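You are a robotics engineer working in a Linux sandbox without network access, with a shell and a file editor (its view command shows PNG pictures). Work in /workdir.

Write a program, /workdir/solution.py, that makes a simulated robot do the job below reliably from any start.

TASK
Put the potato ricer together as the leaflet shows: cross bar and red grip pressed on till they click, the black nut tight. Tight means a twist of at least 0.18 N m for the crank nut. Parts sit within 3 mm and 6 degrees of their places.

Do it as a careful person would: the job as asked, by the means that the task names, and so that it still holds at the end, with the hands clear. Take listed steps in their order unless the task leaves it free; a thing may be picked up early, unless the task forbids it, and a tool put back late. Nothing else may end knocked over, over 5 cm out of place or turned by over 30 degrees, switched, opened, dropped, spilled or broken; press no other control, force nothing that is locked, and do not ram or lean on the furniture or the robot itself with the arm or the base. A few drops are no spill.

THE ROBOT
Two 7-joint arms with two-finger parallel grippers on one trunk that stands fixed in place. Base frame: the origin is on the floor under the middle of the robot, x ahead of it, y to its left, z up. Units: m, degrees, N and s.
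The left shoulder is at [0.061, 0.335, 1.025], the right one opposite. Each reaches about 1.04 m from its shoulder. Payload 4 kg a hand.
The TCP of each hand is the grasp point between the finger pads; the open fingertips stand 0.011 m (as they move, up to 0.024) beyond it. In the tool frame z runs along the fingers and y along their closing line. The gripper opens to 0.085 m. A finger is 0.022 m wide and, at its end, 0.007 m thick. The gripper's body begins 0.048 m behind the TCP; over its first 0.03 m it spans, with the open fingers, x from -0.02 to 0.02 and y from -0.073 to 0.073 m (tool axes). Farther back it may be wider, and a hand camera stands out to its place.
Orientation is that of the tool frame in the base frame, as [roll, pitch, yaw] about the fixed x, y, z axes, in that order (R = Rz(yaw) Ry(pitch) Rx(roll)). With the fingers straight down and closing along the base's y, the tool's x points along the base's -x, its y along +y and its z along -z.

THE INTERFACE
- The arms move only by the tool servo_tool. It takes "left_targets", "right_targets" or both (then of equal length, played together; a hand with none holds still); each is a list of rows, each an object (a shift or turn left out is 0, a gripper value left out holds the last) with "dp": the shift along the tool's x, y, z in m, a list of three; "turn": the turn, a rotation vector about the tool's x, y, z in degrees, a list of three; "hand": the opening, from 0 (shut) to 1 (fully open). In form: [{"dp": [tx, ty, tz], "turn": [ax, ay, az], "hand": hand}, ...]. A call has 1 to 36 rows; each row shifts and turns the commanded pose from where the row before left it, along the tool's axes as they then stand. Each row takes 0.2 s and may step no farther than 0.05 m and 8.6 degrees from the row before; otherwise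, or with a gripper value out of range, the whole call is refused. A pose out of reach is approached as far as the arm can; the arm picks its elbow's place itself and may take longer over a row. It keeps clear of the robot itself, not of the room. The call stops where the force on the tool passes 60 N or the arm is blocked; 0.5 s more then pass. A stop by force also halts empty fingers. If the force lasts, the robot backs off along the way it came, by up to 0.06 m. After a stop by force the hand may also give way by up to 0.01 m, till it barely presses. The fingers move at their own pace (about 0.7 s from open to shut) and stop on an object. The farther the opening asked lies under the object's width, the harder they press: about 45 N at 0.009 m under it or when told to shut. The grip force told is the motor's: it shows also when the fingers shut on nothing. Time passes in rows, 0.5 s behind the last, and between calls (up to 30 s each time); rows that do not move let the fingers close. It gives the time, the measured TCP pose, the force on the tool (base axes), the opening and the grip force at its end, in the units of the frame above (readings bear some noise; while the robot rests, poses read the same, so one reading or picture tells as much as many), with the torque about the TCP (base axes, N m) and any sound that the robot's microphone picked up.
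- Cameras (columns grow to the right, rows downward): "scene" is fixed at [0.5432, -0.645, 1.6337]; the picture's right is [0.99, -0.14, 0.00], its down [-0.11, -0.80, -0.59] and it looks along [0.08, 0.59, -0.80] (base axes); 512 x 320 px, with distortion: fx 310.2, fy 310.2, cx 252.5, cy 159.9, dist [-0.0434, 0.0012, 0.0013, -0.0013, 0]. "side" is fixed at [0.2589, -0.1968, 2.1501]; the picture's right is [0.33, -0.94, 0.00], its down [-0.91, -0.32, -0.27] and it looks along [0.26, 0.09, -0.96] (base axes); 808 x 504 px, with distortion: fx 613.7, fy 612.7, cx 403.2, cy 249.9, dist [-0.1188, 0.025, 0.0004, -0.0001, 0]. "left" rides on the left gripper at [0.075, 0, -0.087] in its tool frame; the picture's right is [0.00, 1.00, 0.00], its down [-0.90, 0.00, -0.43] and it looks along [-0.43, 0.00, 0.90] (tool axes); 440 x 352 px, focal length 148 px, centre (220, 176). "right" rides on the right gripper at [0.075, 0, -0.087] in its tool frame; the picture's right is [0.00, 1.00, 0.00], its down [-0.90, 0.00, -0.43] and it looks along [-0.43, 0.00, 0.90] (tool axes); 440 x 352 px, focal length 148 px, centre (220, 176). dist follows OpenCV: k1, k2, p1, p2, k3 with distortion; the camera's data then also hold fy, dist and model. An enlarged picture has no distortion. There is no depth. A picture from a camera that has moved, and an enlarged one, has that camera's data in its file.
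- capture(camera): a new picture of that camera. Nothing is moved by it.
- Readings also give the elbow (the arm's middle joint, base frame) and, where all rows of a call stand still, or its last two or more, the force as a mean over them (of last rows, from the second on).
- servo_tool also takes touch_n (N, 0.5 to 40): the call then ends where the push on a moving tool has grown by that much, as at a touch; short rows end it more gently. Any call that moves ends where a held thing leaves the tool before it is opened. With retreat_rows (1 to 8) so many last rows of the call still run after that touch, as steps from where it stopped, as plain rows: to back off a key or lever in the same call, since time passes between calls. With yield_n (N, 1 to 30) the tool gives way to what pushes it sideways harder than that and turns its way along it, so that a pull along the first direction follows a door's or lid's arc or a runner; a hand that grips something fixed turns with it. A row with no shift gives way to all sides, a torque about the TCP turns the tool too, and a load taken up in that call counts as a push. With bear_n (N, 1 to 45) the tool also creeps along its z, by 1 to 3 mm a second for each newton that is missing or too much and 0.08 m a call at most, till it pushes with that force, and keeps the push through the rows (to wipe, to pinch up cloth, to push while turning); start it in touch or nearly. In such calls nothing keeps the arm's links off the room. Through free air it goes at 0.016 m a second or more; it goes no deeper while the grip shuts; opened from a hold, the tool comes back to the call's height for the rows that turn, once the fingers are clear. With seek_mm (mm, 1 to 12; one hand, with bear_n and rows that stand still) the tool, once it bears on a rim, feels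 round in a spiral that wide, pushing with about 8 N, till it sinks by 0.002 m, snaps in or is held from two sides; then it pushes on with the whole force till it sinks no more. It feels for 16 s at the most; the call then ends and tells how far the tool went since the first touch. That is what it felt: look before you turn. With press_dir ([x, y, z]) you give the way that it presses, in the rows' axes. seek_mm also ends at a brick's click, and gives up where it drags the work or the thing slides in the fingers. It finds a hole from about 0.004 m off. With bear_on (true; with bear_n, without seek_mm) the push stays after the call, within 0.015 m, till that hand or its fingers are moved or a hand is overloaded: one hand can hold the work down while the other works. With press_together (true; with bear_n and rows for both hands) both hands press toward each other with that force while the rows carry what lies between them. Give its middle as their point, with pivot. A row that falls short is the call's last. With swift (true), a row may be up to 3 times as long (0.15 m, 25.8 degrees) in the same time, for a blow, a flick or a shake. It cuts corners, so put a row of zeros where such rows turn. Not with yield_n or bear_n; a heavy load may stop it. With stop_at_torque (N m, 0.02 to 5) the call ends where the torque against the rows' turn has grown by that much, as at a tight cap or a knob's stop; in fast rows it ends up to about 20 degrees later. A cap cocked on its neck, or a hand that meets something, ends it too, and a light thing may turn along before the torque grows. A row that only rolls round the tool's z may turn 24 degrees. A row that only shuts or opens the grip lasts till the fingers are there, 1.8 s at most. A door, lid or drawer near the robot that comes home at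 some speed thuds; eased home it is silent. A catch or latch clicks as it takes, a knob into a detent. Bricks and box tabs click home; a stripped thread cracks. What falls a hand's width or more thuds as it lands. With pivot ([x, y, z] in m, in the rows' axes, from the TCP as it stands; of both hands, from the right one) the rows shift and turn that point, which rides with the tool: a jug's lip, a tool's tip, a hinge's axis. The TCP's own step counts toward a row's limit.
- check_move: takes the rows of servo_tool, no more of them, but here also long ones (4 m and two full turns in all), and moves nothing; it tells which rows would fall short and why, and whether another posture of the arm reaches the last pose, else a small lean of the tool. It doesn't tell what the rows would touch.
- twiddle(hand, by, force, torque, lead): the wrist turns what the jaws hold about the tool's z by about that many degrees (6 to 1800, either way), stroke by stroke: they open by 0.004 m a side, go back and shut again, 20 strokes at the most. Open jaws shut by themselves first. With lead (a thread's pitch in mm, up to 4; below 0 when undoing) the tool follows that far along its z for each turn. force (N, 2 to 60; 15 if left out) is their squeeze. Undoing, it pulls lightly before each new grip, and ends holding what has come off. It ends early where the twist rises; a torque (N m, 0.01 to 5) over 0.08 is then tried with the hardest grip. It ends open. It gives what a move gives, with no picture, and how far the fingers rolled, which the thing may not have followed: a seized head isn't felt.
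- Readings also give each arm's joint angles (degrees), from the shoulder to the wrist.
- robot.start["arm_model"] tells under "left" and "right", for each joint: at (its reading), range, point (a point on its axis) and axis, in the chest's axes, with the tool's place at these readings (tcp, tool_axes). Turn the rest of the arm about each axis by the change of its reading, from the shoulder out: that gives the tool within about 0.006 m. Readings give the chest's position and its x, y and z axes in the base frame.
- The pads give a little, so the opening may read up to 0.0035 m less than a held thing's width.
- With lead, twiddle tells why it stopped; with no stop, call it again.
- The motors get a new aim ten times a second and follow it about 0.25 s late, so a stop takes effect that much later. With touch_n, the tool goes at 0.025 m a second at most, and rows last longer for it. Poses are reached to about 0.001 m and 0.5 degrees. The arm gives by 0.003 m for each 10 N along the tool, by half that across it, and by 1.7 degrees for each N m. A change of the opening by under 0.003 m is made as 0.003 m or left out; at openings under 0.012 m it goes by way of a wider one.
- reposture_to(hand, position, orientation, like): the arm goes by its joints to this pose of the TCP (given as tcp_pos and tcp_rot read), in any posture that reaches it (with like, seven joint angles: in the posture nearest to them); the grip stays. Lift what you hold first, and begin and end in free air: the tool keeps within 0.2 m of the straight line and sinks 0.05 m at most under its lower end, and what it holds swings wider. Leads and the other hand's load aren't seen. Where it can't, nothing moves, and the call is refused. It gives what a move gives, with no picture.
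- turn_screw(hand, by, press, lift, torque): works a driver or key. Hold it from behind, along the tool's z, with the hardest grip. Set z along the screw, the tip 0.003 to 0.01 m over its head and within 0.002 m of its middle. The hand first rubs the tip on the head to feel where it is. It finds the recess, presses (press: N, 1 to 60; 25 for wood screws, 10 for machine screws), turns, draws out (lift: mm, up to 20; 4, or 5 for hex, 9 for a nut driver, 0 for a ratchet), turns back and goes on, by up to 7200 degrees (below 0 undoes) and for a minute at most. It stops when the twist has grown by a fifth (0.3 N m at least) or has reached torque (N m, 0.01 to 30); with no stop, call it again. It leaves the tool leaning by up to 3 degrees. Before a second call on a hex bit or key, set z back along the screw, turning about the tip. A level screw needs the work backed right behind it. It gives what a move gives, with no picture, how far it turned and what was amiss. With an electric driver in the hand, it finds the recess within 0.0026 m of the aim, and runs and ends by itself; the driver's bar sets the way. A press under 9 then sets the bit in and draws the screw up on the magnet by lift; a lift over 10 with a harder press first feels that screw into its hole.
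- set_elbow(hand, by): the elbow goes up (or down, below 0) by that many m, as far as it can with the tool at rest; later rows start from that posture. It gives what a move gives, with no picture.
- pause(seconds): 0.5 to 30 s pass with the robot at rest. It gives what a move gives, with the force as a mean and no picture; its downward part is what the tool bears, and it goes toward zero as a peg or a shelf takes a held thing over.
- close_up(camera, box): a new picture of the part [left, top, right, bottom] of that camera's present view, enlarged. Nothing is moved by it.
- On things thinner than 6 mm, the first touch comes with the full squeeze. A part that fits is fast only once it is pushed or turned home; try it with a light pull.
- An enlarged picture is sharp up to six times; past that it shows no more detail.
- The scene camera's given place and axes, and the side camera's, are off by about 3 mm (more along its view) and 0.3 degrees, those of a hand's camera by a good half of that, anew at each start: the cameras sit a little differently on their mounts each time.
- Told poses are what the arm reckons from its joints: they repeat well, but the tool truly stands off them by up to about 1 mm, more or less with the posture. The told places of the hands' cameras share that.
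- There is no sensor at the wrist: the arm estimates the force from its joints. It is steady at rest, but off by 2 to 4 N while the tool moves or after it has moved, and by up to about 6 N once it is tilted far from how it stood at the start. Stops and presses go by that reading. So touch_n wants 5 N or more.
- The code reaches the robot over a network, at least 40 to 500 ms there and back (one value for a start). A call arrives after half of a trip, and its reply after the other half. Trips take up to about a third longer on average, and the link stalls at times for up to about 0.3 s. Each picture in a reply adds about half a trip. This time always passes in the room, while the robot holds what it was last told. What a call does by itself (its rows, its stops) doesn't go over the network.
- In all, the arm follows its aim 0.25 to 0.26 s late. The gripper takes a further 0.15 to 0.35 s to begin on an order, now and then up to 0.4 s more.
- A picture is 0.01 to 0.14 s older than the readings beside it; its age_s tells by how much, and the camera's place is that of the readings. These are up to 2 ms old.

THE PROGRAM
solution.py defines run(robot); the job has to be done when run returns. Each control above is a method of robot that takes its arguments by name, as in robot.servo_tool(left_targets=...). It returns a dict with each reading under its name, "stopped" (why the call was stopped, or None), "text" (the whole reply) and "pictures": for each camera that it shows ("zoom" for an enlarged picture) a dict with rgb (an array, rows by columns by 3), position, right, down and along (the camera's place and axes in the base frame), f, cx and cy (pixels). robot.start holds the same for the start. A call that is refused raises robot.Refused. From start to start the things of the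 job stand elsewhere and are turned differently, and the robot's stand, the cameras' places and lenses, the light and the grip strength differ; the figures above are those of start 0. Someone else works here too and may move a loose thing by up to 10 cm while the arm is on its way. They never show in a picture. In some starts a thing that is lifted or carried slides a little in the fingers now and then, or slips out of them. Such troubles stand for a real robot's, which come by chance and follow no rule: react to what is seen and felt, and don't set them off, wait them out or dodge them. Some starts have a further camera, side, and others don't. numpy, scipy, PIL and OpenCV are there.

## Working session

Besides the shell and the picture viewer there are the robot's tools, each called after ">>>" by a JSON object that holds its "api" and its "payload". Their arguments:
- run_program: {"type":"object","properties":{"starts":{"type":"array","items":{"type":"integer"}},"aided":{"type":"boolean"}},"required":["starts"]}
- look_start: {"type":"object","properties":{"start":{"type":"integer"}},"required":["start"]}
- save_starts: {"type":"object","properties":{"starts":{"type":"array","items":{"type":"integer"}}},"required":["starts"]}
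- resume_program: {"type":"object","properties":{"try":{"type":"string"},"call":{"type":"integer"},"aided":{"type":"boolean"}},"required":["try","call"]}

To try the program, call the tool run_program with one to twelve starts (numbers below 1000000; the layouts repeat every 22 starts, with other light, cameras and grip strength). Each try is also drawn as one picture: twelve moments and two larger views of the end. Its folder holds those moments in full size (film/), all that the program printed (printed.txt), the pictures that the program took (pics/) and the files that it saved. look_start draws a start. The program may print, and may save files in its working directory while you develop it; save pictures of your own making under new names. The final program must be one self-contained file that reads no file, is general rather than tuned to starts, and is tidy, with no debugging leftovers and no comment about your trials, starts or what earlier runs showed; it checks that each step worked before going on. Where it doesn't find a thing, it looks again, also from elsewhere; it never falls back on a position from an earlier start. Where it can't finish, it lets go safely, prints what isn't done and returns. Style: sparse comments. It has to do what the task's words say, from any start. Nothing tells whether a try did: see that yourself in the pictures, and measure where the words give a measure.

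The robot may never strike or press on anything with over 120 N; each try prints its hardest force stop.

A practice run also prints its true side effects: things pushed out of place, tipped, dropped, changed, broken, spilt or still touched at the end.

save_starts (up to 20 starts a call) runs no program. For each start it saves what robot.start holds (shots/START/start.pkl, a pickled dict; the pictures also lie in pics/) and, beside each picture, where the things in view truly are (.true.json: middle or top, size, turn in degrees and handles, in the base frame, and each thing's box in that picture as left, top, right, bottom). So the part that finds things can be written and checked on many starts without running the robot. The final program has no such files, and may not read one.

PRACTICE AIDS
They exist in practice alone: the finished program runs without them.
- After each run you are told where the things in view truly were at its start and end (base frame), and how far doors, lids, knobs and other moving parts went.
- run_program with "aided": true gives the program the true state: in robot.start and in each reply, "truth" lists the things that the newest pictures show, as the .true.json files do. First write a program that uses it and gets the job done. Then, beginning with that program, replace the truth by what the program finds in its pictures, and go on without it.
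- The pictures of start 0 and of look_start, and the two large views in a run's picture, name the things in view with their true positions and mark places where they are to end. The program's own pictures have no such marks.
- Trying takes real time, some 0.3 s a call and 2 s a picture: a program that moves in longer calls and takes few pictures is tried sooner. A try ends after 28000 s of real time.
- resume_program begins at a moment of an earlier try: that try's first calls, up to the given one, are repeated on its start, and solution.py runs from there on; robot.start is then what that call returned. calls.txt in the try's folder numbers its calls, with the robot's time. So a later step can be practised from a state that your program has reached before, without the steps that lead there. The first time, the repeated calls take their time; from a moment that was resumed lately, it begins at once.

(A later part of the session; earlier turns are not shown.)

```bash
cd /workdir; cut -c1-230 runs/023_start2/log.txt | grep -v truth | head -210
```

```text
[6|2] calib left 0.54 [ 74.2   0.5 -87.2]
[6|3] calib right 0.62 [ 73.7  -1.2 -88.2]
[8|8] survey 4 {'bowl': ([0.648, -0.077], -94, 0), 'disc': ([0.571, -0.268], 4, 0), 'paddle': ([0.762, -0.342], 1, 0), 'bar': ([0.815, 0.065], 104, 0), 'crank': ([0.75, 0.21], 89, 0), 'grip': ([0.628, 0.18], 180, 83), 'nut': ([0.6
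[8|8] plan disc right cost 0.4 FINAL [ 0.571 -0.268  0.769] [ 0. -0.  0.] -> [ 0.648 -0.077  0.77 ] [26. -0.  0.] slide [0. 0.]
[15|11]   inspect disc [(0.56), (0.56), (0.56), (0.46)] seen 0.48 err [-0.5  0.4  0.5] yaw 84.1 tilt 0.0/0 z [0.74, 0.763]
[22|18]   held disc 0.54 gain 0.08 gap 0.0135 d [-0.6  0.2  0.6] rot -0.6 | nominal err [-0.5  0.3 -0.5] yaw 84.1 tilt 0.0/0 z [0.74, 0.763]
[27|21]   bowl moved 1.6 score 0.54 err [-1.8 -0.3] yaw -0.3 tilt 0.0/0 z [0.74, 0.844]
[27|21]   sight bowl 0.54 seen 0.62 d [-1.  -1.3] err [-1.8 -0.3] yaw -0.3 tilt 0.0/0 z [0.74, 0.844]
[27|22]   held disc 0.48 gain -0.00 gap 0.0135 d [-0.5  0.   0.7] rot 0.0 | nominal err [-0.4  0.3 -0.1] yaw 84.4 tilt 0.3/0 z [0.857, 0.881]
[31|26]    aligned [0.44 1.02 0.5 ] 0.43deg
[33|27]    feel True f [0.4 1.3 2.7] h -0.0
[33|28]   held disc 0.47 gain 0.01 gap 0.0135 d [-0.9  0.1  0.9] rot -0.3 | nominal err [ 0.2  0.5 -0.5] yaw 83.8 tilt 0.3/0 z [0.77, 0.793]
[35|29]    bear 8 {} f [-1.9  1.7  6.6] h -0.1
[42|39] survey 4 {'bowl': ([0.647, -0.079], -95, 0), 'paddle': ([0.762, -0.343], 1, 0), 'bar': ([0.815, 0.061], 104, 0), 'crank': ([0.751, 0.209], 89, 0), 'grip': ([0.629, 0.177], -173, 83), 'nut': ([0.687, -0.516], 40, 89), 'spri
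[42|39] plan paddle right cost 0.4 FINAL [ 0.761 -0.343  0.812] [30. 10.  0.] -> [ 0.647 -0.078  0.773] [-7. 10.  0.] slide [0. 0.]
[47|42]   inspect paddle [(0.55), (0.13), (0.55), (0.55), (0.43)] seen 0.91 err [0.4 0.8 0.5] yaw 0.1 tilt 0.0/0 z [0.74, 0.849]
[56|47]   held paddle 0.47 gain 0.08 gap 0.0099 d [ 0.5 -0.2 -2.3] rot -0.8 | nominal err [0.7 0.4 0.5] yaw 0.1 tilt 0.0/0 z [0.74, 0.849]
[61|50]   bowl moved 1.2 score 0.60 err [-0.9  0.5] yaw 0.1 tilt 0.0/0 z [0.74, 0.844]
[61|51]   sight disc 0.41 seen 0.57 d [-0.8 -0.6] err [-0.8  0.7  0.5] yaw 84.5 tilt 0.0/0 z [0.77, 0.793]
[61|52]   held paddle 0.53 gain 0.05 gap 0.0099 d [-0.1 -0.1 -2.8] rot 0.1 | nominal err [-0.2  0.6  0.4] yaw -0.1 tilt 0.1/0 z [0.857, 0.966]
[66|56]    aligned [ 0.51 -0.3   1.2 ] 0.51deg
[69|57]    feel True f [0.9 0.4 3.1] h -0.3
[69|58]   held paddle 0.49 gain 0.04 gap 0.0099 d [ 0.1 -0.2 -2.9] rot 0.0 | nominal err [0.3 0.8 0.2] yaw -0.1 tilt 0.4/0 z [0.773, 0.882]
[71|59]    bear 8 {} f [0.1 0.  7.5] h -0.3
[77|68] survey 4 {'bowl': ([0.648, -0.078], -95, 0), 'bar': ([0.816, 0.065], 104, 0), 'crank': ([0.751, 0.209], 90, 0), 'grip': ([0.629, 0.178], -173, 83), 'nut': ([0.689, -0.519], 20, 89)}
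[82|72] survey 6 {'bowl': ([0.648, -0.078], -95, 0), 'bar': ([0.815, 0.063], 104, 0), 'crank': ([0.752, 0.21], 90, 0), 'grip': ([0.629, 0.178], -173, 83), 'nut': ([0.689, -0.519], 20, 89)}
[88|77] survey 8 {'bowl': ([0.648, -0.078], -95, 0), 'bar': ([0.815, 0.063], 104, 0), 'crank': ([0.752, 0.21], 90, 0), 'grip': ([0.629, 0.178], -173, 83), 'nut': ([0.689, -0.519], 20, 89)}
[95|81] survey 10 {'bowl': ([0.648, -0.078], -95, 0), 'bar': ([0.816, 0.062], 104, 0), 'crank': ([0.752, 0.21], 90, 0), 'grip': ([0.629, 0.178], -173, 83), 'nut': ([0.689, -0.519], 20, 89), 'spring': ([0.52, -0.384], 84, 89)}
[95|81] plan spring right cost 8.0 stage [ 0.516 -0.413  0.768] [-96. -30.  -0.] -> [ 0.62  -0.34   0.739] [-30.  59.   0.] slide [0. 0.]
[103|85]   inspect spring [(0.36), (0.27), (0.12), (0.36), (0.15), (0.36)] seen 1.00 err [ 0.1  3.  -0.5] yaw 176.0 tilt 0.0/0 z [0.74, 0.781]
[103|85] plan spring right cost 0.1 FINAL [ 0.52  -0.389  0.786] [ 0. 10.  0.] -> [ 0.648 -0.077  0.801] [30. 10.  0.] slide [0. 0.]
[107|88]   inspect spring [(0.38), (0.2), (0.38), (0.38), (0.33)] seen 1.00 err [-0.   0.7 -0.5] yaw 176.0 tilt 0.0/0 z [0.74, 0.781]
[113|93]   held spring 0.36 gain 0.06 gap 0.0169 d [-0.7  0.1 -0.1] rot -3.7 | nominal err [-0.  -0.1 -1.5] yaw 178.0 tilt 0.0/0 z [0.74, 0.781]
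[118|96]   bowl moved 1.0 score 0.50 err [-1.2 -0.4] yaw -0.1 tilt 0.0/0 z [0.74, 0.844]
[118|97]   sight paddle 0.26 seen 1.00 d [0.3 1.2] err [0.2 1.1 0.5] yaw 0.1 tilt 0.0/0 z [0.773, 0.882]
[118|98]   held spring 0.39 gain 0.01 gap 0.0169 d [-0.2  0.1 -0.2] rot -3.5 | nominal err [-0.1  1.5 -1.1] yaw 177.2 tilt 0.1/0 z [0.895, 0.936]
[122|102]    aligned [0.47 0.12 0.8 ] 0.26deg
[128|103]    feel True f [-0.6  0.7  2.7] h -1.1
[128|104]   held spring 0.32 gain 0.07 gap 0.0169 d [-1.5  0.5 -0.2] rot -2.0 | nominal err [ 0.4  0.9 -1.6] yaw 177.2 tilt 0.1/0 z [0.801, 0.842]
[129|105]    bear 8 {} f [-2.2 -0.1  7.8] h -1.1
[136|115] survey 4 {'bowl': ([0.647, -0.079], -95, 0), 'bar': ([0.815, 0.065], 104, 0), 'crank': ([0.751, 0.209], 90, 0), 'grip': ([0.629, 0.177], -173, 83), 'nut': ([0.687, -0.516], 40, 89)}
[136|115] plan bar left cost 5.4 FINAL [0.814 0.072 0.769] [-76.  40.   0.] -> [ 0.648 -0.077  0.834] [-95.  40.   0.] slide [0. 0.]
[142|118]   inspect bar [(0.54), (0.55), (0.55), (0.55)] seen 0.57 err [-0.1  1.7  0. ] yaw 0.2 tilt 0.0/0 z [0.74, 0.764]
[150|124]   held bar 0.54 gain 0.08 gap 0.0221 d [-1.5  0.4  3.6] rot 2.5 | nominal err [-0.3  1.7 -0. ] yaw 0.2 tilt 0.0/0 z [0.74, 0.764]
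[155|127]   bowl moved 3.8 score 0.38 err [0.5 3. ] yaw -0.5 tilt 0.0/0 z [0.74, 0.844]
[155|128]   sight paddle 0.25 seen 1.00 d [-1.5 -2.6] err [0.4 0.9 0.5] yaw 0.6 tilt 0.0/0 z [0.773, 0.882]
[155|129]   held bar 0.53 gain 0.00 gap 0.0221 d [-2.2  0.5  4.6] rot 3.9 | nominal err [ 1.1  0.8 -0.1] yaw -0.0 tilt 0.4/0 z [0.882, 0.908]
[159|133]    aligned [-0.04 -0.37 -1.  ] 0.53deg
[162|134]    feel False f [-0.6 -0.9  4.9] h 0.2
[162|135]   held bar 0.56 gain 0.00 gap 0.0221 d [-1.9  0.5  4.5] rot 3.6 | nominal err [0.4 1.3 0.2] yaw 0.1 tilt 0.1/0 z [0.834, 0.858]
[163|136]    * heard: snap
[163|136]    bear 18 {} f [-3.4  1.5 15.8] h -0.7
[172|147] survey 4 {'bowl': ([0.649, -0.075], -96, 0), 'crank': ([0.75, 0.21], 88, 0), 'grip': ([0.629, 0.178], -173, 83), 'nut': ([0.687, -0.516], 40, 89)}
[172|147] plan crank left cost 2.6 FINAL [0.75  0.212 0.768] [-92.  20.   0.] -> [ 0.648 -0.076  0.859] [-34.  20.   0.] slide [0. 0.]
[177|150]   inspect crank [(0.4), (0.4), (0.4), (0.27), (0.27), (0.37)] seen 0.66 err [-0.5  2.3  0. ] yaw -0.2 tilt 0.0/0 z [0.74, 0.768]
[186|158]   held crank 0.36 gain 0.12 gap 0.0221 d [-2.2  0.2  4.9] rot 1.0 | nominal err [-0.4  2.3 -0. ] yaw 0.8 tilt 0.0/0 z [0.74, 0.768]
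[191|161]   bowl moved 3.8 score 0.43 err [-2.4  0.6] yaw -0.6 tilt 0.0/0 z [0.74, 0.844]
[191|162]   sight paddle 0.29 seen 1.00 d [ 0.6 -1. ] err [0.2 0.2 0.5] yaw -0.0 tilt 0.0/0 z [0.773, 0.882]
[191|163]   held crank 0.30 gain 0.01 gap 0.0221 d [-2.   0.1  4.3] rot 1.1 | nominal err [-1.1  0.5  0. ] yaw 0.8 tilt 0.2/0 z [0.894, 0.922]
[195|167]    aligned [-0.42 -0.07 -0.2 ] 0.26deg
[198|168]    feel True f [-1.  -0.2  0.2] h -0.0
[198|169]   held crank 0.28 gain 0.04 gap 0.0221 d [-3.4  0.1  7.8] rot 5.5 | nominal err [-1.   0.6  0.1] yaw 0.2 tilt 0.1/0 z [0.859, 0.887]
[199|170]    bear 8 {} f [-4.4  1.7  7.8] h -0.1
[209|181] survey 4 {'bowl': ([0.646, -0.078], -96, 0), 'grip': ([0.629, 0.177], -173, 83), 'nut': ([0.687, -0.516], 40, 89)}
[209|181] plan nut right cost 9.8 stage [ 0.673 -0.528  0.775] [40. 45.  0.] -> [ 0.62 -0.34  0.74] [-75. -44.   0.] slide [0. 0.]
[216|185]   inspect nut [(0.42), (0.1), (0.15), (0.53), (0.13), (0.51)] seen 1.00 err [ 0.6 -0.   0. ] yaw -166.1 tilt 0.0/0 z [0.74, 0.758]
[216|185] plan nut right cost 0.0 FINAL [ 0.682 -0.525  0.767] [-15.  -0.   0.] -> [ 0.648 -0.078  0.877] [27. -0.  0.] slide [0. 0.]
[219|188]   inspect nut [(0.44), (0.09), (0.54), (0.54), (0.51)] seen 1.00 err [-0.4  0.5  0. ] yaw -166.2 tilt 0.0/0 z [0.74, 0.758]
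[227|195]   held nut 0.37 gain 0.02 gap 0.0296 d [ 0.  -0.2  0.6] rot 0.3 | nominal err [-0.3 -0.2  0. ] yaw -166.2 tilt 0.0/0 z [0.74, 0.758]
[233|198]   bowl moved 1.8 score 0.55 err [-0.6  0.5] yaw 0.2 tilt 0.0/0 z [0.74, 0.844]
[233|199]   sight paddle 0.35 seen 0.40 d [-1.9  0.7] err [-0.8  0.9  0.5] yaw 1.8 tilt 0.0/0 z [0.773, 0.882]
[233|200]   held nut 0.32 gain -0.00 gap 0.0296 d [ 0.  -0.1  0.5] rot 0.5 | nominal err [-0.4  0.7 -0.1] yaw -166.5 tilt 0.0/0 z [0.894, 0.912]
[237|204]    aligned [ 0.53 -0.37 -0.1 ] 0.14deg
[239|205]    feel True f [0.6 0.4 2.8] h -0.4
[239|206]   held nut 0.28 gain 0.00 gap 0.0296 d [0.1 0.  0.4] rot 0.2 | nominal err [-1.   0.5 -0.4] yaw -167.1 tilt 0.1/1 z [0.876, 0.895]
[240|207]    bear 8 {} f [-0.9 -0.3  8. ] h -0.4
[244|211] pair right 115
[246|213]   bowl moved 0.7 score 0.58 err [-0.9 -0.1] yaw 0.1 tilt 0.0/0 z [0.74, 0.844]
[246|214]   crank 0.45 0.47 ends [(0.45), (0.21), (0.19), (0.13)] err [ 3.  -2.4  3. ] yaw 0.0 tilt 0.0/5 z [0.852, 0.888]
[246|214]   nut right 0.42 err [-0.3 -0.2 -0. ] yaw -166.4 tilt 0.0/0 z [0.877, 0.895] crank 144.0 err [ 3.  -2.4  3. ] yaw 0.0 tilt 0.0/5 z [0.852, 0.888]
[246|214] pair right 115
[270|227]    swing w-19 -106 t7 twist 0.01 [ 0.   0.3 -0.4] tq -0.19 f [0.4 0.7 1.1] nut-crank 170 crank 126 nz 0.876
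[271|228]   stroke 0.01 wound 241 post after [-0.2  0.  -0.4] base [ 1.1 -0.6 -1.3]
[283|232]    swing w241 -106 t7 twist 0.03 [0.3 0.3 0. ] tq 0.01 f [0.8 0.1 1.4] nut-crank -88 crank 126 nz 0.875
[284|233]   stroke 0.03 wound 501 post after [0.2 0.1 0. ] base [ 1.4 -0.7 -1. ]
[297|238]    swing w501 -106 t7 twist 0.01 [0.1 0.  0.4] tq 0.09 f [0.3 0.6 0.7] nut-crank 15 crank 126 nz 0.874
[298|239]   stroke 0.01 wound 761 post after [-0.1 -0.4  0.6] base [ 1.6  0.5 -1.4]
[311|243]    swing w761 -106 t7 twist 0.01 [-0.1  0.3  0.3] tq -0.05 f [-0.5 -1.1  0.6] nut-crank 117 crank 126 nz 0.874
[312|244]   stroke 0.01 wound 1021 post after [0.  0.1 0.2] base [ 0.7  0.  -1.4]
[324|248]    swing w1021 -106 t7 twist 0.02 [0.2 0.3 0.2] tq -0.04 f [ 2.3 -2.2  1. ] nut-crank -142 crank 126 nz 0.873
[326|249]   stroke 0.02 wound 1281 post after [-0.1  0.2  0.4] base [ 0.6  0.4 -0.8]
[338|254]    swing w1281 -106 t7 twist 0.03 [ 0.5  0.  -0.1] tq -0.13 f [-0.9 -1.3  1.5] nut-crank -41 crank 126 nz 0.872
[339|255]   stroke 0.03 wound 1541 post after [ 0.2 -0.2  0. ] base [ 0.7  0.2 -0.8]
[351|259]    swing w1541 -106 t7 twist -0.00 [-0.3  0.4  0.7] tq 0.05 f [ 1.5 -1.3  1.3] nut-crank 57 crank 127 nz 0.871
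[352|260]   stroke -0.00 wound 1801 post after [-0.5  0.2  0.7] base [ 1.8 -0.6 -0.8]
[363|264]    swing w1801 -46 t7 twist 0.02 [0.3 0.  0.3] tq -0.13 f [ 3.  -1.4  0.9] nut-crank -139 crank 127 nz 0.871
[364|265]    swing w2000 -76 t7 twist 0.03 [0.4 0.1 0.1] tq -0.11 f [ 1.2 -1.6  0.8] nut-crank -169 crank 127 nz 0.871
[366|266]    swing w2030 -106 t7 twist 0.03 [0.4 0.1 0.2] tq -0.03 f [ 1.  -1.   1.1] nut-crank 162 crank 127 nz 0.871
[367|267]   stroke 0.03 wound 2060 post after [ 0.1 -0.2  0.1] base [ 1.1  0.3 -0.5]
[376|272]    swing w2060 124 t7 twist 0.02 [ 0.3  0.1 -0.1] tq 0.14 f [0.1 1.3 2. ] nut-crank 133 crank 127 nz 0.871
[377|273]    swing w2090 94 t7 twist 0.03 [0.3 0.3 0. ] tq -0.09 f [-0.7  1.4  1.8] nut-crank 103 crank 127 nz 0.871
[379|274]    swing w2120 64 t7 twist 0.02 [0.3 0.  0.1] tq 0.01 f [-0.1  0.   1.1] nut-crank 73 crank 127 nz 0.871
[380|275]    swing w2150 34 t7 twist 0.09 [ 0.7  1.2 -0.9] tq -0.03 f [ 0.6 -0.1  2.1] nut-crank 50 crank 125 nz 0.871
[381|276]    swing w2180 4 t7 twist 0.29 [ 3.2  2.5 -1.1] tq 0.45 f [-0.2 -3.1  2.5] nut-crank 28 crank 120 nz 0.87
[382|277]    swing w2210 -11 t7 twist 0.45 [ 5.6  2.7 -1.9] tq 0.45 f [-1.7 -3.   2.7] nut-crank 16 crank 119 nz 0.87
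[385|278]   stroke 0.44 wound 2225 post after [-0.8 -0.7 -1. ] base [ 1.9  0.1 -0.2]
[385|278] VERIFY
[392|283]    swing w2225 139 t7 twist 0.23 [2.3 2.2 1.2] tq 0.19 f [-1.7 -1.8  2.1] nut-crank 5 crank 126 nz 0.87
[393|284]       rest [2.3 2.  1. ] 0.18 nut-crank 5 crank 126 nz 0.87
[394|285]    swing w2225 124 t7 twist 0.25 [2.9 1.8 1.3] tq 0.09 f [-3.  -2.4  1.2] nut-crank -10 crank 126 nz 0.87
[395|286]       rest [2.6 1.6 1. ] 0.09 nut-crank -10 crank 126 nz 0.87
[396|287]    swing w2225 109 t7 twist 0.27 [3.  2.3 1.3] tq 0.09 f [-1.3 -2.3  1.2] nut-crank -25 crank 126 nz 0.87
[397|288]       rest [2.9 2.1 1.1] 0.07 nut-crank -25 crank 126 nz 0.87
[398|289]    swing w2225 94 t7 twist 0.26 [3.1 1.9 1.3] tq 0.06 f [-2.4 -1.1  2. ] nut-crank -34 crank 126 nz 0.87
[399|290]       rest [3.3 1.6 1.2] 0.03 nut-crank -35 crank 126 nz 0.87
[400|291]    swing w2225 79 t7 twist 0.32 [4.4 1.3 1.1] tq 0.16 f [-3.6 -1.1  2.6] nut-crank -48 crank 125 nz 0.87
[401|292]       rest [4.1 1.4 1.4] 0.13 nut-crank -48 crank 125 nz 0.87
[402|293]    swing w2225 64 t7 twist 0.36 [4.6 2.2 1.5] tq 0.22 f [-3.4 -1.1  2.5] nut-crank -62 crank 124 nz 0.87
[403|294]       rest [4.4 2.  1.2] 0.19 nut-crank -62 crank 124 nz 0.87
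[404|295]    swing w2225 49 t7 twist 0.41 [5.2 2.3 0.9] tq 0.29 f [-3.4 -1.8  2.7] nut-crank -74 crank 123 nz 0.87
[405|296]       rest [5.2 2.2 1. ] 0.26 nut-crank -74 crank 123 nz 0.87
[406|297]    swing w2225 34 t7 twist 0.42 [4.7 3.5 0.7] tq 0.36 f [-2.2 -2.   0.5] nut-crank -88 crank 122 nz 0.87
[407|298]       rest [4.5 3.2 0.7] 0.33 nut-crank -88 crank 122 nz 0.87
[416|304]   bowl moved 2.2 score 0.52 err [-0.9 -0.2] yaw 0.2 tilt 0.0/0 z [0.74, 0.844]
[416|305]   crank 0.52 0.51 ends [(0.52), (0.2), (0.19), (0.15)] err [ 0.4 -1.1  0. ] yaw -0.1 tilt 0.0/0 z [0.859, 0.887]
[416|305]   nut right 0.39 err [-0.1  0.7 -0. ] yaw -16.4 tilt 0.0/0 z [0.871, 0.889] crank 128.9 err [ 0.4 -1.1  0. ] yaw -0.1 tilt 0.0/0 z [0.859, 0.887]
[424|310]    swing w2225 47 t0 twist 0.01 [ 0.   0.2 -0.3] tq 0.02 f [0.9 0.8 1.9] nut-crank -88 crank 175 nz 0.871
[429|314]   bowl moved 0.4 score 0.59 err [-0.6 -0.3] yaw 0.3 tilt 0.0/0 z [0.74, 0.844]
[429|315]   crank 0.52 0.53 ends [(0.52), (0.19), (0.18), (0.13)] err [0.5 0.4 0. ] yaw -0.1 tilt 0.0/0 z [0.859, 0.887]
[429|315]   nut right 0.41 err [ 0.   0.7 -0. ] yaw -76.5 tilt 0.0/0 z [0.871, 0.889] crank 174.9 err [0.5 0.4 0. ] yaw -0.1 tilt 0.0/0 z [0.859, 0.887]
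[433|321] survey 4 {'bowl': ([0.646, -0.08], -96, 0), 'grip': ([0.628, 0.177], -173, 83)}
[433|321] plan grip left cost 14.2 stage [0.645 0.181 0.765] [-23.  -0.   0.] -> [0.601 0.32  0.752] [-30.  -0.   0.] slide [0. 0.]
[440|324]   inspect grip [(0.44), (0.45), (0.45), (0.29), (0.29), (0.42)] seen 1.00 err [-0.8  0.6  1. ] yaw -0.1 tilt 83.0/85 z [0.738, 0.769]
[449|330]   held grip 0.13 gain 0.05 gap 0.0276 d [0.4 0.2 3.1] rot -1.3 | nominal err [-2.   1.2  1. ] yaw -22.1 tilt 83.0/85 z [0.737, 0.77]
[452|333]   held grip 0.17 gain 0.03 gap 0.0276 d [-0.1  0.4  3.8] rot -0.7 | nominal err [-1.9  0.4  1.1] yaw -22.1 tilt 82.9/85 z [0.755, 0.789]
[454|335]    feel True f [-0.7  0.7  0.8] h -113.7
[457|337] plan grip left cost 7.0 stage [0.628 0.32  0.769] [  0. -20.   0.] -> [0.6  0.32 0.74] [30. 63.  0.] slide [0. 0.]
[458|340]   inspect grip [(0.42), (0.27), (0.42), (0.3), (0.3), (0.35)] seen 1.00 err [-0.3 -0.2  1. ] yaw -73.6 tilt 83.0/85 z [0.734, 0.772]
[458|340] plan grip left cost 7.0 stage [0.627 0.312 0.769] [-27. -20.   0.] -> [0.6  0.32 0.74] [30. 63.  0.] slide [0. 0.]
[461|343]   inspect grip [(0.37), (0.38), (0.38), (0.29), (0.29), (0.35)] seen 1.00 err [-0.1  0.2  1. ] yaw -73.9 tilt 83.0/85 z [0.734, 0.772]
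[468|348]   held grip 0.46 gain 0.30 gap 0.0273 d [0.6 0.2 0.6] rot -3.1 | nominal err [-0.2  1.   1. ] yaw -73.9 tilt 83.0/85 z [0.734, 0.772]
[474|351]   held grip 0.59 gain 0.00 gap 0.0273 d [0.7 0.4 0.6] rot -3.0 | nominal err [-1.8  0.3 -0.3] yaw -15.4 tilt 0.3/2 z [0.759, 0.799]
[476|353]    feel True f [-0.5  1.5  0.7] h -124.8
[478|355] plan grip left cost 0.1 FINAL [0.599 0.32  0.781] [ 0. 10.  0.] -> [ 0.576 -0.073  0.865] [-45.  10.   0.] slide [0. 0.]
[481|358]   inspect grip [(0.6), (0.23), (0.59), (0.6), (0.56)] seen 1.00 err [-0.1  0.7  0.3] yaw -15.0 tilt 0.0/0 z [0.74, 0.779]
[488|364]   held grip 0.45 gain 0.01 gap 0.0273 d [0.  0.2 0.4] rot 0.3 | nominal err [-0.1  0.2 -0.7] yaw -15.0 tilt 0.0/0 z [0.74, 0.779]
[492|367]   bowl moved 1.1 score 0.41 err [-0.8  0.7] yaw 0.2 tilt 0.0/0 z [0.74, 0.844]
[492|367]   crank 0.49 0.40 ends [(0.49), (0.18), (0.14), (0.13)] err [-0.3  1.6 -0. ] yaw 1.7 tilt 0.0/0 z [0.859, 0.887]
[492|368]   sight crank 0.41 seen 0.54 d [ 0.8 -2.8] err [ 0.7  0.  -0. ] yaw -0.4 tilt 0.0/0 z [0.859, 0.887]
[492|369]   held grip 0.43 gain 0.01 gap 0.0273 d [0.2 0.4 0.2] rot 0.7 | nominal err [-0.2  0.8 -0. ] yaw -14.6 tilt 0.2/0 z [0.899, 0.938]
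[495|371]    aligned [-0.13 -0.26  0.1 ] 0.14deg
[498|372]    feel True f [1.1 0.9 0.8] h 0.0
[498|373]   held grip 0.41 gain 0.01 gap 0.0273 d [-0.5  0.2  0.6] rot -0.6 | nominal err [-0.2  0.7  0.3] yaw -15.0 tilt 0.3/0 z [0.865, 0.904]
[500|374]    bear 18 {} f [-3.7  1.6 16.7] h -1.0
[508|383]    aligned [ 0.03 -0.33 -0.25] 0.22deg
[510|384]    feel True f [-0.4  0.9  1. ] [ 0.5793 -0.0791  0.9287]
[511|385]    bear 22 {} f [-5.7  2.5 21. ] [ 0.5796 -0.0797  0.9281]
[513|386]    * heard: snap
[513|386]    bear 32 {} f [-7.9  3.8 30.8] [ 0.5794 -0.0811  0.9267]
[523|394]   bowl moved 0.9 score 0.56 err [-0.6 -0.1] yaw 0.2 tilt 0.0/0 z [0.74, 0.844]
[523|395]   crank 0.52 0.26 ends [(0.52), (0.17), (0.17), (0.17)] err [-0.2  0.2  1. ] yaw -0.5 tilt 0.0/1 z [0.857, 0.887]
[523|395]   nut right 0.44 err [-0.   0.8 -0. ] yaw -76.0 tilt 0.0/1 z [0.87, 0.889] crank 175.5 err [-0.2  0.2  1. ] yaw -0.5 tilt 0.0/1 z [0.857, 0.887]
[533|400]    swing w2225 68 t0 twist -0.01 [ 0.  -0.2 -0.1] tq -0.23 f [-0.5 -1.4  2.8] nut-crank -88 crank -96 nz 0.87
[537|404]   bowl moved 0.3 score 0.56 err [-0.4 -0.4] yaw 0.3 tilt 0.0/0 z [0.74, 0.844]
[537|405]   crank 0.62 0.21 ends [(0.62), (0.15), (0.15), (0.15)] err [-0.1 -0.2  1. ] yaw 1.5 tilt 0.0/1 z [0.857, 0.887]
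[537|405]   nut right 0.39 err [-0.8  0.6 -0. ] yaw -166.2 tilt 0.0/1 z [0.87, 0.889] crank -94.5 err [-0.1 -0.2  1. ] yaw 1.5 tilt 0.0/1 z [0.857, 0.887]
[537|405] !! The potato ricer is put together.
[540|406] !! clicks 2 twist 0.44 cpu 48
```

```bash
cd /workdir; cut -c1-330 runs/023_start6/log.txt | sed -n '/\[2[0-9][0-9]|/p' | head -40
```

```text
[209|168]   held crank 0.41 gain 0.12 gap 0.022 d [-2.2 -0.1  5.6] rot 2.8 | nominal err [-1.5  1.2  0. ] yaw -0.7 tilt 0.0/0 z [0.74, 0.768]
[214|172]   bowl moved 1.6 score 0.47 err [-1.4  2.1] yaw 0.1 tilt 0.0/0 z [0.74, 0.844]
[214|173]   sight paddle 0.31 seen 1.00 d [ 0.2 -0.3] err [-0.1  1.2  0.5] yaw 179.2 tilt 0.0/0 z [0.773, 0.882]
[214|174]   held crank 0.43 gain 0.01 gap 0.022 d [-2.3 -0.3  4.9] rot 2.0 | nominal err [-1.4  1.   0.3] yaw -0.5 tilt 0.1/0 z [0.893, 0.921]
[220|178]    aligned [0.31 0.01 0.5 ] 0.31deg
[222|179]    feel False f [-1.8  0.4  6. ] h -0.2
[222|180]   held crank 0.39 gain 0.02 gap 0.022 d [-2.2 -0.1  4.5] rot 0.8 | nominal err [-0.6  0.8 -0.3] yaw -0.8 tilt 0.3/0 z [0.858, 0.887]
[224|181]    bear 8 {} f [0.  0.5 5.9] h -0.2
[232|191] truth {'arm': ([0.63, 0.016, 0.87], 151.0, 5), 'nut': ([0.501, -0.158, 0.749], -42.0, 0), 'grip': ([0.821, 0.075, 0.753], -98.0, 85)}
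[232|191] survey 4 {'bowl': ([0.659, 0.0], -85, 0), 'grip': ([0.82, 0.059], -87, 83), 'nut': ([0.681, -0.051], 160, 89)}
[232|191] !! Trying again: no hand can get at the nut.
[232|195] truth {'arm': ([0.63, 0.016, 0.87], 151.0, 5), 'nut': ([0.501, -0.158, 0.749], -42.0, 0), 'grip': ([0.821, 0.075, 0.753], -98.0, 85)}
[232|195] survey 4 {'bowl': ([0.659, 0.0], -85, 0), 'grip': ([0.82, 0.06], -87, 83), 'nut': ([0.68, -0.051], 140, 89)}
[232|195] !! Trying again: no hand can get at the nut.
[232|199] truth {'arm': ([0.63, 0.016, 0.87], 151.0, 5), 'nut': ([0.501, -0.158, 0.749], -42.0, 0), 'grip': ([0.821, 0.075, 0.753], -98.0, 85)}
[232|199] survey 4 {'bowl': ([0.659, 0.0], -85, 0), 'grip': ([0.82, 0.06], -87, 83), 'nut': ([0.682, -0.051], 160, 89)}
[232|199] !! Trying again: no hand can get at the nut.
[232|203] truth {'arm': ([0.63, 0.016, 0.87], 151.0, 5), 'nut': ([0.501, -0.158, 0.749], -42.0, 0), 'grip': ([0.821, 0.075, 0.753], -98.0, 85)}
[232|203] survey 4 {'bowl': ([0.659, 0.0], -85, 0), 'grip': ([0.82, 0.06], -87, 83), 'nut': ([0.681, -0.051], 160, 89)}
[232|203] !! Trying again: no hand can get at the nut.
[232|207] truth {'arm': ([0.63, 0.016, 0.87], 151.0, 5), 'nut': ([0.501, -0.158, 0.749], -42.0, 0), 'grip': ([0.821, 0.075, 0.753], -98.0, 85)}
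[232|207] survey 4 {'bowl': ([0.659, 0.0], -85, 0), 'grip': ([0.82, 0.059], -87, 83), 'nut': ([0.681, -0.051], 160, 89)}
[232|207] !! Trying again: no hand can get at the nut.
[232|211] truth {'arm': ([0.63, 0.016, 0.87], 151.0, 5), 'nut': ([0.501, -0.158, 0.749], -42.0, 0), 'grip': ([0.821, 0.075, 0.753], -98.0, 85)}
[232|211] survey 4 {'bowl': ([0.659, 0.0], -85, 0), 'grip': ([0.82, 0.059], -87, 83), 'nut': ([0.681, -0.051], 160, 89)}
[232|211] !! Trying again: no hand can get at the nut.
[232|215] truth {'arm': ([0.63, 0.016, 0.87], 151.0, 5), 'nut': ([0.501, -0.158, 0.749], -42.0, 0), 'grip': ([0.821, 0.075, 0.753], -98.0, 85)}
[232|215] survey 4 {'bowl': ([0.659, 0.0], -85, 0), 'grip': ([0.821, 0.059], -87, 83), 'nut': ([0.681, -0.051], 160, 89)}
[232|215] !! Trying again: no hand can get at the nut.
[232|219] truth {'arm': ([0.63, 0.016, 0.87], 151.0, 5), 'nut': ([0.501, -0.158, 0.749], -42.0, 0), 'grip': ([0.821, 0.075, 0.753], -98.0, 85)}
[232|219] survey 4 {'bowl': ([0.659, 0.0], -85, 0), 'grip': ([0.82, 0.06], -87, 83), 'nut': ([0.681, -0.051], 160, 89)}
[232|219] !! Trying again: no hand can get at the nut.
[232|223] truth {'arm': ([0.63, 0.016, 0.87], 151.0, 5), 'nut': ([0.501, -0.158, 0.749], -42.0, 0), 'grip': ([0.821, 0.075, 0.753], -98.0, 85)}
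[232|223] survey 4 {'bowl': ([0.659, 0.0], -85, 0), 'grip': ([0.82, 0.06], -87, 83), 'nut': ([0.68, -0.051], 137, 89)}
[232|223] !! Trying again: no hand can get at the nut.
[232|227] truth {'arm': ([0.63, 0.016, 0.87], 151.0, 5), 'nut': ([0.501, -0.158, 0.749], -42.0, 0), 'grip': ([0.821, 0.075, 0.753], -98.0, 85)}
[232|227] survey 4 {'bowl': ([0.659, 0.0], -85, 0), 'grip': ([0.823, 0.094], 77, 83), 'nut': ([0.682, -0.051], 160, 89)}
[232|227] !! Gave up, since no hand can get at the nut. Not done: put on the nut, tighten the nut, turn the crank over a foot, put on the red grip, press the red grip home, turn the crank away from the handle.
[232|227] !! clicks 1 twist 0 cpu 118
```

```bash
cd /workdir; cut -c1-200 runs/023_start16/log.txt | grep -E "swing|stroke|VERIFY|rest|!!|\*|plan|survey|fail" | cut -c1-170 | grep -v "rest \[" ; ls runs/023_start6/pics | tail -8; sed -n 1,200p dev/tools.py | head -30
```

```text
[8|8] survey 4 {'bowl': ([0.628, -0.055], -94, 0), 'disc': ([0.6, -0.373], 0, 0), 'paddle': ([0.771, -0.337], 135, 0), 'bar': ([0.622, 0.097], 100, 0), 'crank': ([0.706, 
[8|8] plan disc right cost 0.4 FINAL [ 0.6   -0.373  0.769] [ 0. -0.  0.] -> [ 0.628 -0.055  0.77 ] [30. -0.  0.] slide [0. 0.]
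[50|27]    * the right tool went since the first touch: [-0.0056, -0.0027, -0.0011]
[62|40] survey 4 {'bowl': ([0.622, -0.057], -95, 0), 'paddle': ([0.772, -0.337], 136, 0), 'bar': ([0.622, 0.097], 100, 0), 'crank': ([0.707, 0.362], 71, 0), 'grip': ([0.7
[62|40] plan paddle right cost 0.2 FINAL [ 0.771 -0.337  0.812] [ 0. 10.  0.] -> [ 0.617 -0.06   0.773] [ 9. 10.  0.] slide [0. 0.]
[97|71] survey 4 {'bowl': ([0.623, -0.057], -96, 0), 'bar': ([0.622, 0.097], 100, 0), 'crank': ([0.706, 0.364], 70, 0), 'grip': ([0.701, 0.211], -160, 83), 'nut': ([0.765
[97|71] plan spring right cost 0.2 FINAL [ 0.58  -0.192  0.784] [60. -0.  0.] -> [ 0.621 -0.056  0.801] [30. -0.  0.] slide [0. 0.]
[134|91]    * the right tool went since the first touch: [-0.0018, -0.001, -0.0002]
[162|105]    * the right tool went since the first touch: [-0.0017, -0.0007, -0.0002]
[177|108]    * the right tool went since the first touch: [0.0008, -0.0033, -0.0576] | stopped in row 4 (right hand): it sank and bears again, or is held from two sides; 
[185|119] survey 4 {'bowl': ([0.622, -0.058], -96, 0), 'bar': ([0.622, 0.096], 100, 0), 'crank': ([0.706, 0.364], 70, 0), 'grip': ([0.701, 0.211], -163, 83), 'nut': ([0.7
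[185|119] plan bar left cost 10.3 stage [0.613 0.149 0.77 ] [-80.  30.   0.] -> [ 0.64 -0.32  0.74] [-30.  30.   0.] slide [-0.04  0.05]
[221|140] plan bar right cost 0.5 FINAL [ 0.64  -0.32   0.768] [-30.  -0.   0.] -> [ 0.622 -0.056  0.834] [84. -0.  0.] slide [0. 0.]
[265|174]    * heard: snap
[273|185] survey 4 {'bowl': ([0.623, -0.058], -97, 0), 'crank': ([0.707, 0.364], 70, 0), 'grip': ([0.701, 0.211], -162, 83), 'nut': ([0.773, -0.012], 0, 0)}
[273|185] plan crank left cost 0.7 FINAL [0.706 0.363 0.768] [70. 10.  0.] -> [ 0.624 -0.057  0.859] [-36.  10.   0.] slide [0. 0.]
[308|217] survey 4 {'bowl': ([0.62, -0.058], -96, 0), 'grip': ([0.702, 0.21], -160, 83), 'nut': ([0.773, -0.012], 6, 0)}
[308|217] plan nut left cost 3.5 FINAL [ 0.771 -0.005  0.768] [-75.  40.   0.] -> [ 0.623 -0.058  0.877] [-36.  40.   0.] slide [0. 0.]
[365|258]    swing w-182 -104 t0 twist 0.01 [0.2 0.1 0.1] tq 0.09 f [3.7 0.2 2. ] nut-crank -81 crank 142 nz 0.876
[366|259]   stroke 0.01 wound 28 post after [0.1 0.  0. ] base [ 0.9 -1.4  0. ]
[375|263]    swing w28 -104 t0 twist 0.02 [0.1 0.3 0.1] tq 0.1 f [1.  1.2 0.9] nut-crank 71 crank 141 nz 0.876
[377|264]   stroke 0.02 wound 238 post after [ 0.   0.1 -0.1] base [ 1.  -1.4  0. ]
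[386|268]    swing w238 -104 t0 twist 0.02 [ 0.1  0.2 -0.1] tq 0.0 f [1.  0.  0.1] nut-crank -137 crank 141 nz 0.875
[387|269]   stroke 0.02 wound 448 post after [0.  0.1 0. ] base [ 1.  -1.4 -0.1]
[396|273]    swing w448 -104 t0 twist 0.03 [0.1 0.4 0.1] tq 0.0 f [ 0.  -0.1  1.9] nut-crank 15 crank 141 nz 0.875
[398|274]   stroke 0.03 wound 658 post after [0.1 0.  0. ] base [ 0.9 -1.3 -0.1]
[407|278]    swing w658 -104 t0 twist 0.01 [0.  0.1 0. ] tq 0.04 f [2.1 1.8 0.7] nut-crank 167 crank 141 nz 0.874
[408|279]   stroke 0.01 wound 868 post after [-0.1 -0.1  0. ] base [ 1.  -1.3 -0.1]
[419|283]    swing w868 -104 t0 twist 0.04 [0.3 0.4 0.1] tq 0.01 f [ 2.4 -2.6 -0.1] nut-crank -43 crank 141 nz 0.874
[420|284]   stroke 0.04 wound 1078 post after [0.2 0.1 0.1] base [ 0.8 -1.6  0. ]
[430|288]    swing w1078 -104 t0 twist 0.02 [0.2 0.2 0. ] tq 0.11 f [ 1.  -0.9  2.4] nut-crank 108 crank 141 nz 0.873
[431|289]   stroke 0.02 wound 1288 post after [0.  0.1 0. ] base [ 1.  -1.6  0.1]
[440|293]    swing w1288 -104 t0 twist 0.02 [0.3 0.2 0. ] tq 0.07 f [ 2.  -2.4  1. ] nut-crank -101 crank 141 nz 0.872
[442|294]   stroke 0.02 wound 1498 post after [0.1 0.  0. ] base [ 1.1 -1.6  0.3]
[453|299]    swing w1498 -104 t0 twist 0.03 [0.2 0.3 0.3] tq -0.02 f [1.5 0.1 1. ] nut-crank 50 crank 141 nz 0.873
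[455|300]   stroke 0.03 wound 1708 post after [0.  0.1 0.1] base [ 1.1 -1.6  0.3]
[469|307]    swing w1708 -104 t0 twist 0.03 [0.4 0.2 0. ] tq 0.03 f [ 0.5 -1.2  0.3] nut-crank -160 crank 143 nz 0.871
[470|308]   stroke 0.03 wound 1918 post after [ 0.  -0.1  0.1] base [ 1.3 -1.4  0.4]
[478|312]    swing w1918 25 t0 twist 0.00 [0.1 0.  0. ] tq 0.05 f [ 2.5 -0.9  1.3] nut-crank 122 crank 142 nz 0.871
[479|313]    swing w2000 -5 t0 twist 0.02 [0.2 0.2 0. ] tq 0.02 f [2.3 1.1 0.7] nut-crank 91 crank 142 nz 0.871
[480|314]    swing w2030 -35 t0 twist 0.03 [0.3 0.3 0.1] tq 0.07 f [ 1.5 -2.7  0.7] nut-crank 61 crank 142 nz 0.871
[482|315]    swing w2060 -65 t0 twist 0.02 [ 0.4  0.1 -0.1] tq -0.01 f [ 2.  -1.5 -0.1] nut-crank 30 crank 143 nz 0.871
[483|316]    swing w2090 -95 t0 twist 0.02 [0.2 0.2 0.1] tq -0.11 f [0.  1.1 0.3] nut-crank 0 crank 143 nz 0.871
[484|317]    swing w2120 -104 t0 twist 0.03 [0.2 0.4 0. ] tq -0.03 f [ 0.7 -0.5  0.5] nut-crank -8 crank 143 nz 0.871
[485|318]   stroke 0.03 wound 2128 post after [ 0.  -0.1  0. ] base [ 1.4 -1.5  0.5]
[493|322]    swing w2128 76 t0 twist 0.04 [ 0.5  0.3 -0.1] tq 0.14 f [-0.6  1.3  0.5] nut-crank -36 crank 142 nz 0.871
[494|323]    swing w2158 46 t0 twist 0.27 [ 2.8  2.6 -0.4] tq 0.37 f [1.5 0.6 1.9] nut-crank -59 crank 140 nz 0.871
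[495|324]    swing w2188 31 t0 twist 0.38 [ 4.   3.5 -0.8] tq 0.34 f [-1.3 -1.7  2.4] nut-crank -69 crank 137 nz 0.87
[496|325]   stroke 0.38 wound 2203 post after [-0.2 -0.2  0. ] base [ 1.4 -1.6  0.6]
[496|325] VERIFY
[502|329]    swing w2203 91 t0 twist 0.14 [1.3 1.4 0.3] tq 0.07 f [-0.8  0.1 -0.4] nut-crank -82 crank 142 nz 0.87
[504|331]    swing w2203 76 t0 twist 0.17 [1.9 1.5 0.2] tq 0.11 f [-0.4 -0.3  1.2] nut-crank -97 crank 142 nz 0.87
[506|333]    swing w2203 61 t0 twist 0.19 [1.8 1.9 0.2] tq 0.19 f [-1.8  0.   0.4] nut-crank -112 crank 142 nz 0.87
[508|335]    swing w2203 46 t0 twist 0.22 [2.3 2.  0. ] tq 0.3 f [-3.4 -0.5  1.8] nut-crank -126 crank 141 nz 0.87
[510|337]    swing w2203 31 t0 twist 0.22 [1.7 2.6 0. ] tq 0.19 f [-0.6 -2.3  0.8] nut-crank -140 crank 140 nz 0.87
[512|339]    swing w2203 16 t0 twist 0.26 [2.6 2.6 0.5] tq 0.25 f [-2.6 -2.2 -0.6] nut-crank -155 crank 140 nz 0.87
[514|341]    swing w2203 1 t0 twist 0.31 [ 3.2  3.  -0.7] tq 0.38 f [-3.1 -4.   1.8] nut-crank -169 crank 139 nz 0.87
[516|343]    swing w2203 -14 t0 twist 0.36 [ 3.6  3.4 -0.6] tq 0.48 f [-0.8 -3.9  1.7] nut-crank 176 crank 139 nz 0.87
[533|356]    swing w2203 42 t0 twist -0.00 [ 0.  -0.1  0. ] tq 0.04 f [ 1.4 -0.1  0.8] nut-crank 177 crank 174 nz 0.871
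[539|366] survey 4 {'bowl': ([0.621, -0.058], -96, 0), 'grip': ([0.736, 0.23], 36, 83)}
[539|366] plan grip left cost 12.8 stage [0.716 0.215 0.766] [36. -0.  0.] -> [0.639 0.32  0.752] [ 0. -0.  0.] slide [0. 0.]
[559|381] plan grip left cost 7.2 stage [0.607 0.32  0.768] [-0. 40.  0.] -> [0.64 0.32 0.74] [ 75. -43.  -0.] slide [0. 0.]
[579|396] plan grip left cost 0.0 FINAL [0.64 0.32 0.78] [ 0. -0.  0.] -> [ 0.551 -0.051  0.865] [-45.  -0.   0.] slide [0. 0.]
[618|430]    * heard: snap
[634|443]    swing w2203 10 t0 twist 0.01 [-0.1 -0.1  0. ] tq -0.02 f [-0.5 -1.1  0.1] nut-crank 176 crank -95 nz 0.87
[638|448] !! The potato ricer is put together.
[644|450] !! clicks 2 twist 0.38 cpu 40
265_zoom.json
265_zoom.png
267_zoom.json
267_zoom.png
268_zoom.json
268_zoom.png
269_zoom.json
269_zoom.png
import json, cv2, numpy as np, glob
def load(f):
    f=f.replace('.png','').replace('.json','')
    c={k:(np.array(v) if isinstance(v,list) else v) for k,v in json.load(open(f+'.json')).items()}
    c['rgb']=cv2.imread(f+'.png')[...,::-1].copy()
    return c
def proj(c,P):
    d=np.asarray(P,float)-c['position']; z=d@c['along']
    return np.stack([c['cx']+c['f']*(d@c['right'])/z, c['cy']+c['f']*(d@c['down'])/z],-1)
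def ortho(c,O,U,V,ur,vr,s=8,grid=5):
    u=np.arange(ur[0]*s,ur[1]*s)/s; v=np.arange(vr[1]*s,vr[0]*s,-1)/s
    P=np.array(O)+u[None,:,None]*np.array(U)*1e-3+v[:,None,None]*np.array(V)*1e-3
    m=proj(c,P).astype(np.float32)-0.5
    im=cv2.remap(c['rgb'][...,::-1],m[...,0],m[...,1],cv2.INTER_CUBIC)
    o=im.copy()
    for a in range(int(np.ceil(ur[0]/grid))*grid,ur[1],grid):
        x=int((a-ur[0])*s); cv2.line(o,(x,0),(x,o.shape[0]),(255,0,0),1)
        if a%(2*grid)==0: cv2.putText(im,str(a),(x+1,10),0,0.35,(0,0,255),1);cv2.putText(o,str(a),(x+1,10),0,0.35,(0,0,255),1)
    for a in range(int(np.ceil(vr[0]/grid))*grid,vr[1],grid):
        y=int((vr[1]-a)*s); cv2.line(o,(0,y),(o.shape[1],y),(255,0,0),1); cv2.putText(im,str(a),(0,y-1),0,0.35,(0,0,255),1);cv2.putText(o,str(a),(0,y-1),0,0.35,(0,0,255),1)
    return cv2.addWeighted(im,0.7,o,0.3,0)
def side(c,O,ur,vr,s=8,yaw=None,grid=5):
    d=np.array(O)-c['position']; d[2]=0; d/=np.linalg.norm(d)
    U=np.array([d[1],-d[0],0]) if yaw is None else np.array([np.cos(np.radians(yaw)),np.sin(np.radians(yaw)),0])
    return ortho(c,O,U,[0,0,1],ur,vr,s,grid)
def row(ims):
    H=max(m.shape[0] for m in ims)
    return np.hstack([np.pad(m,((0,H-m.shape[0]),(0,4),(0,0))) for m in ims])
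def col(ims):
    W=max(m.shape[1] for m in ims)
```

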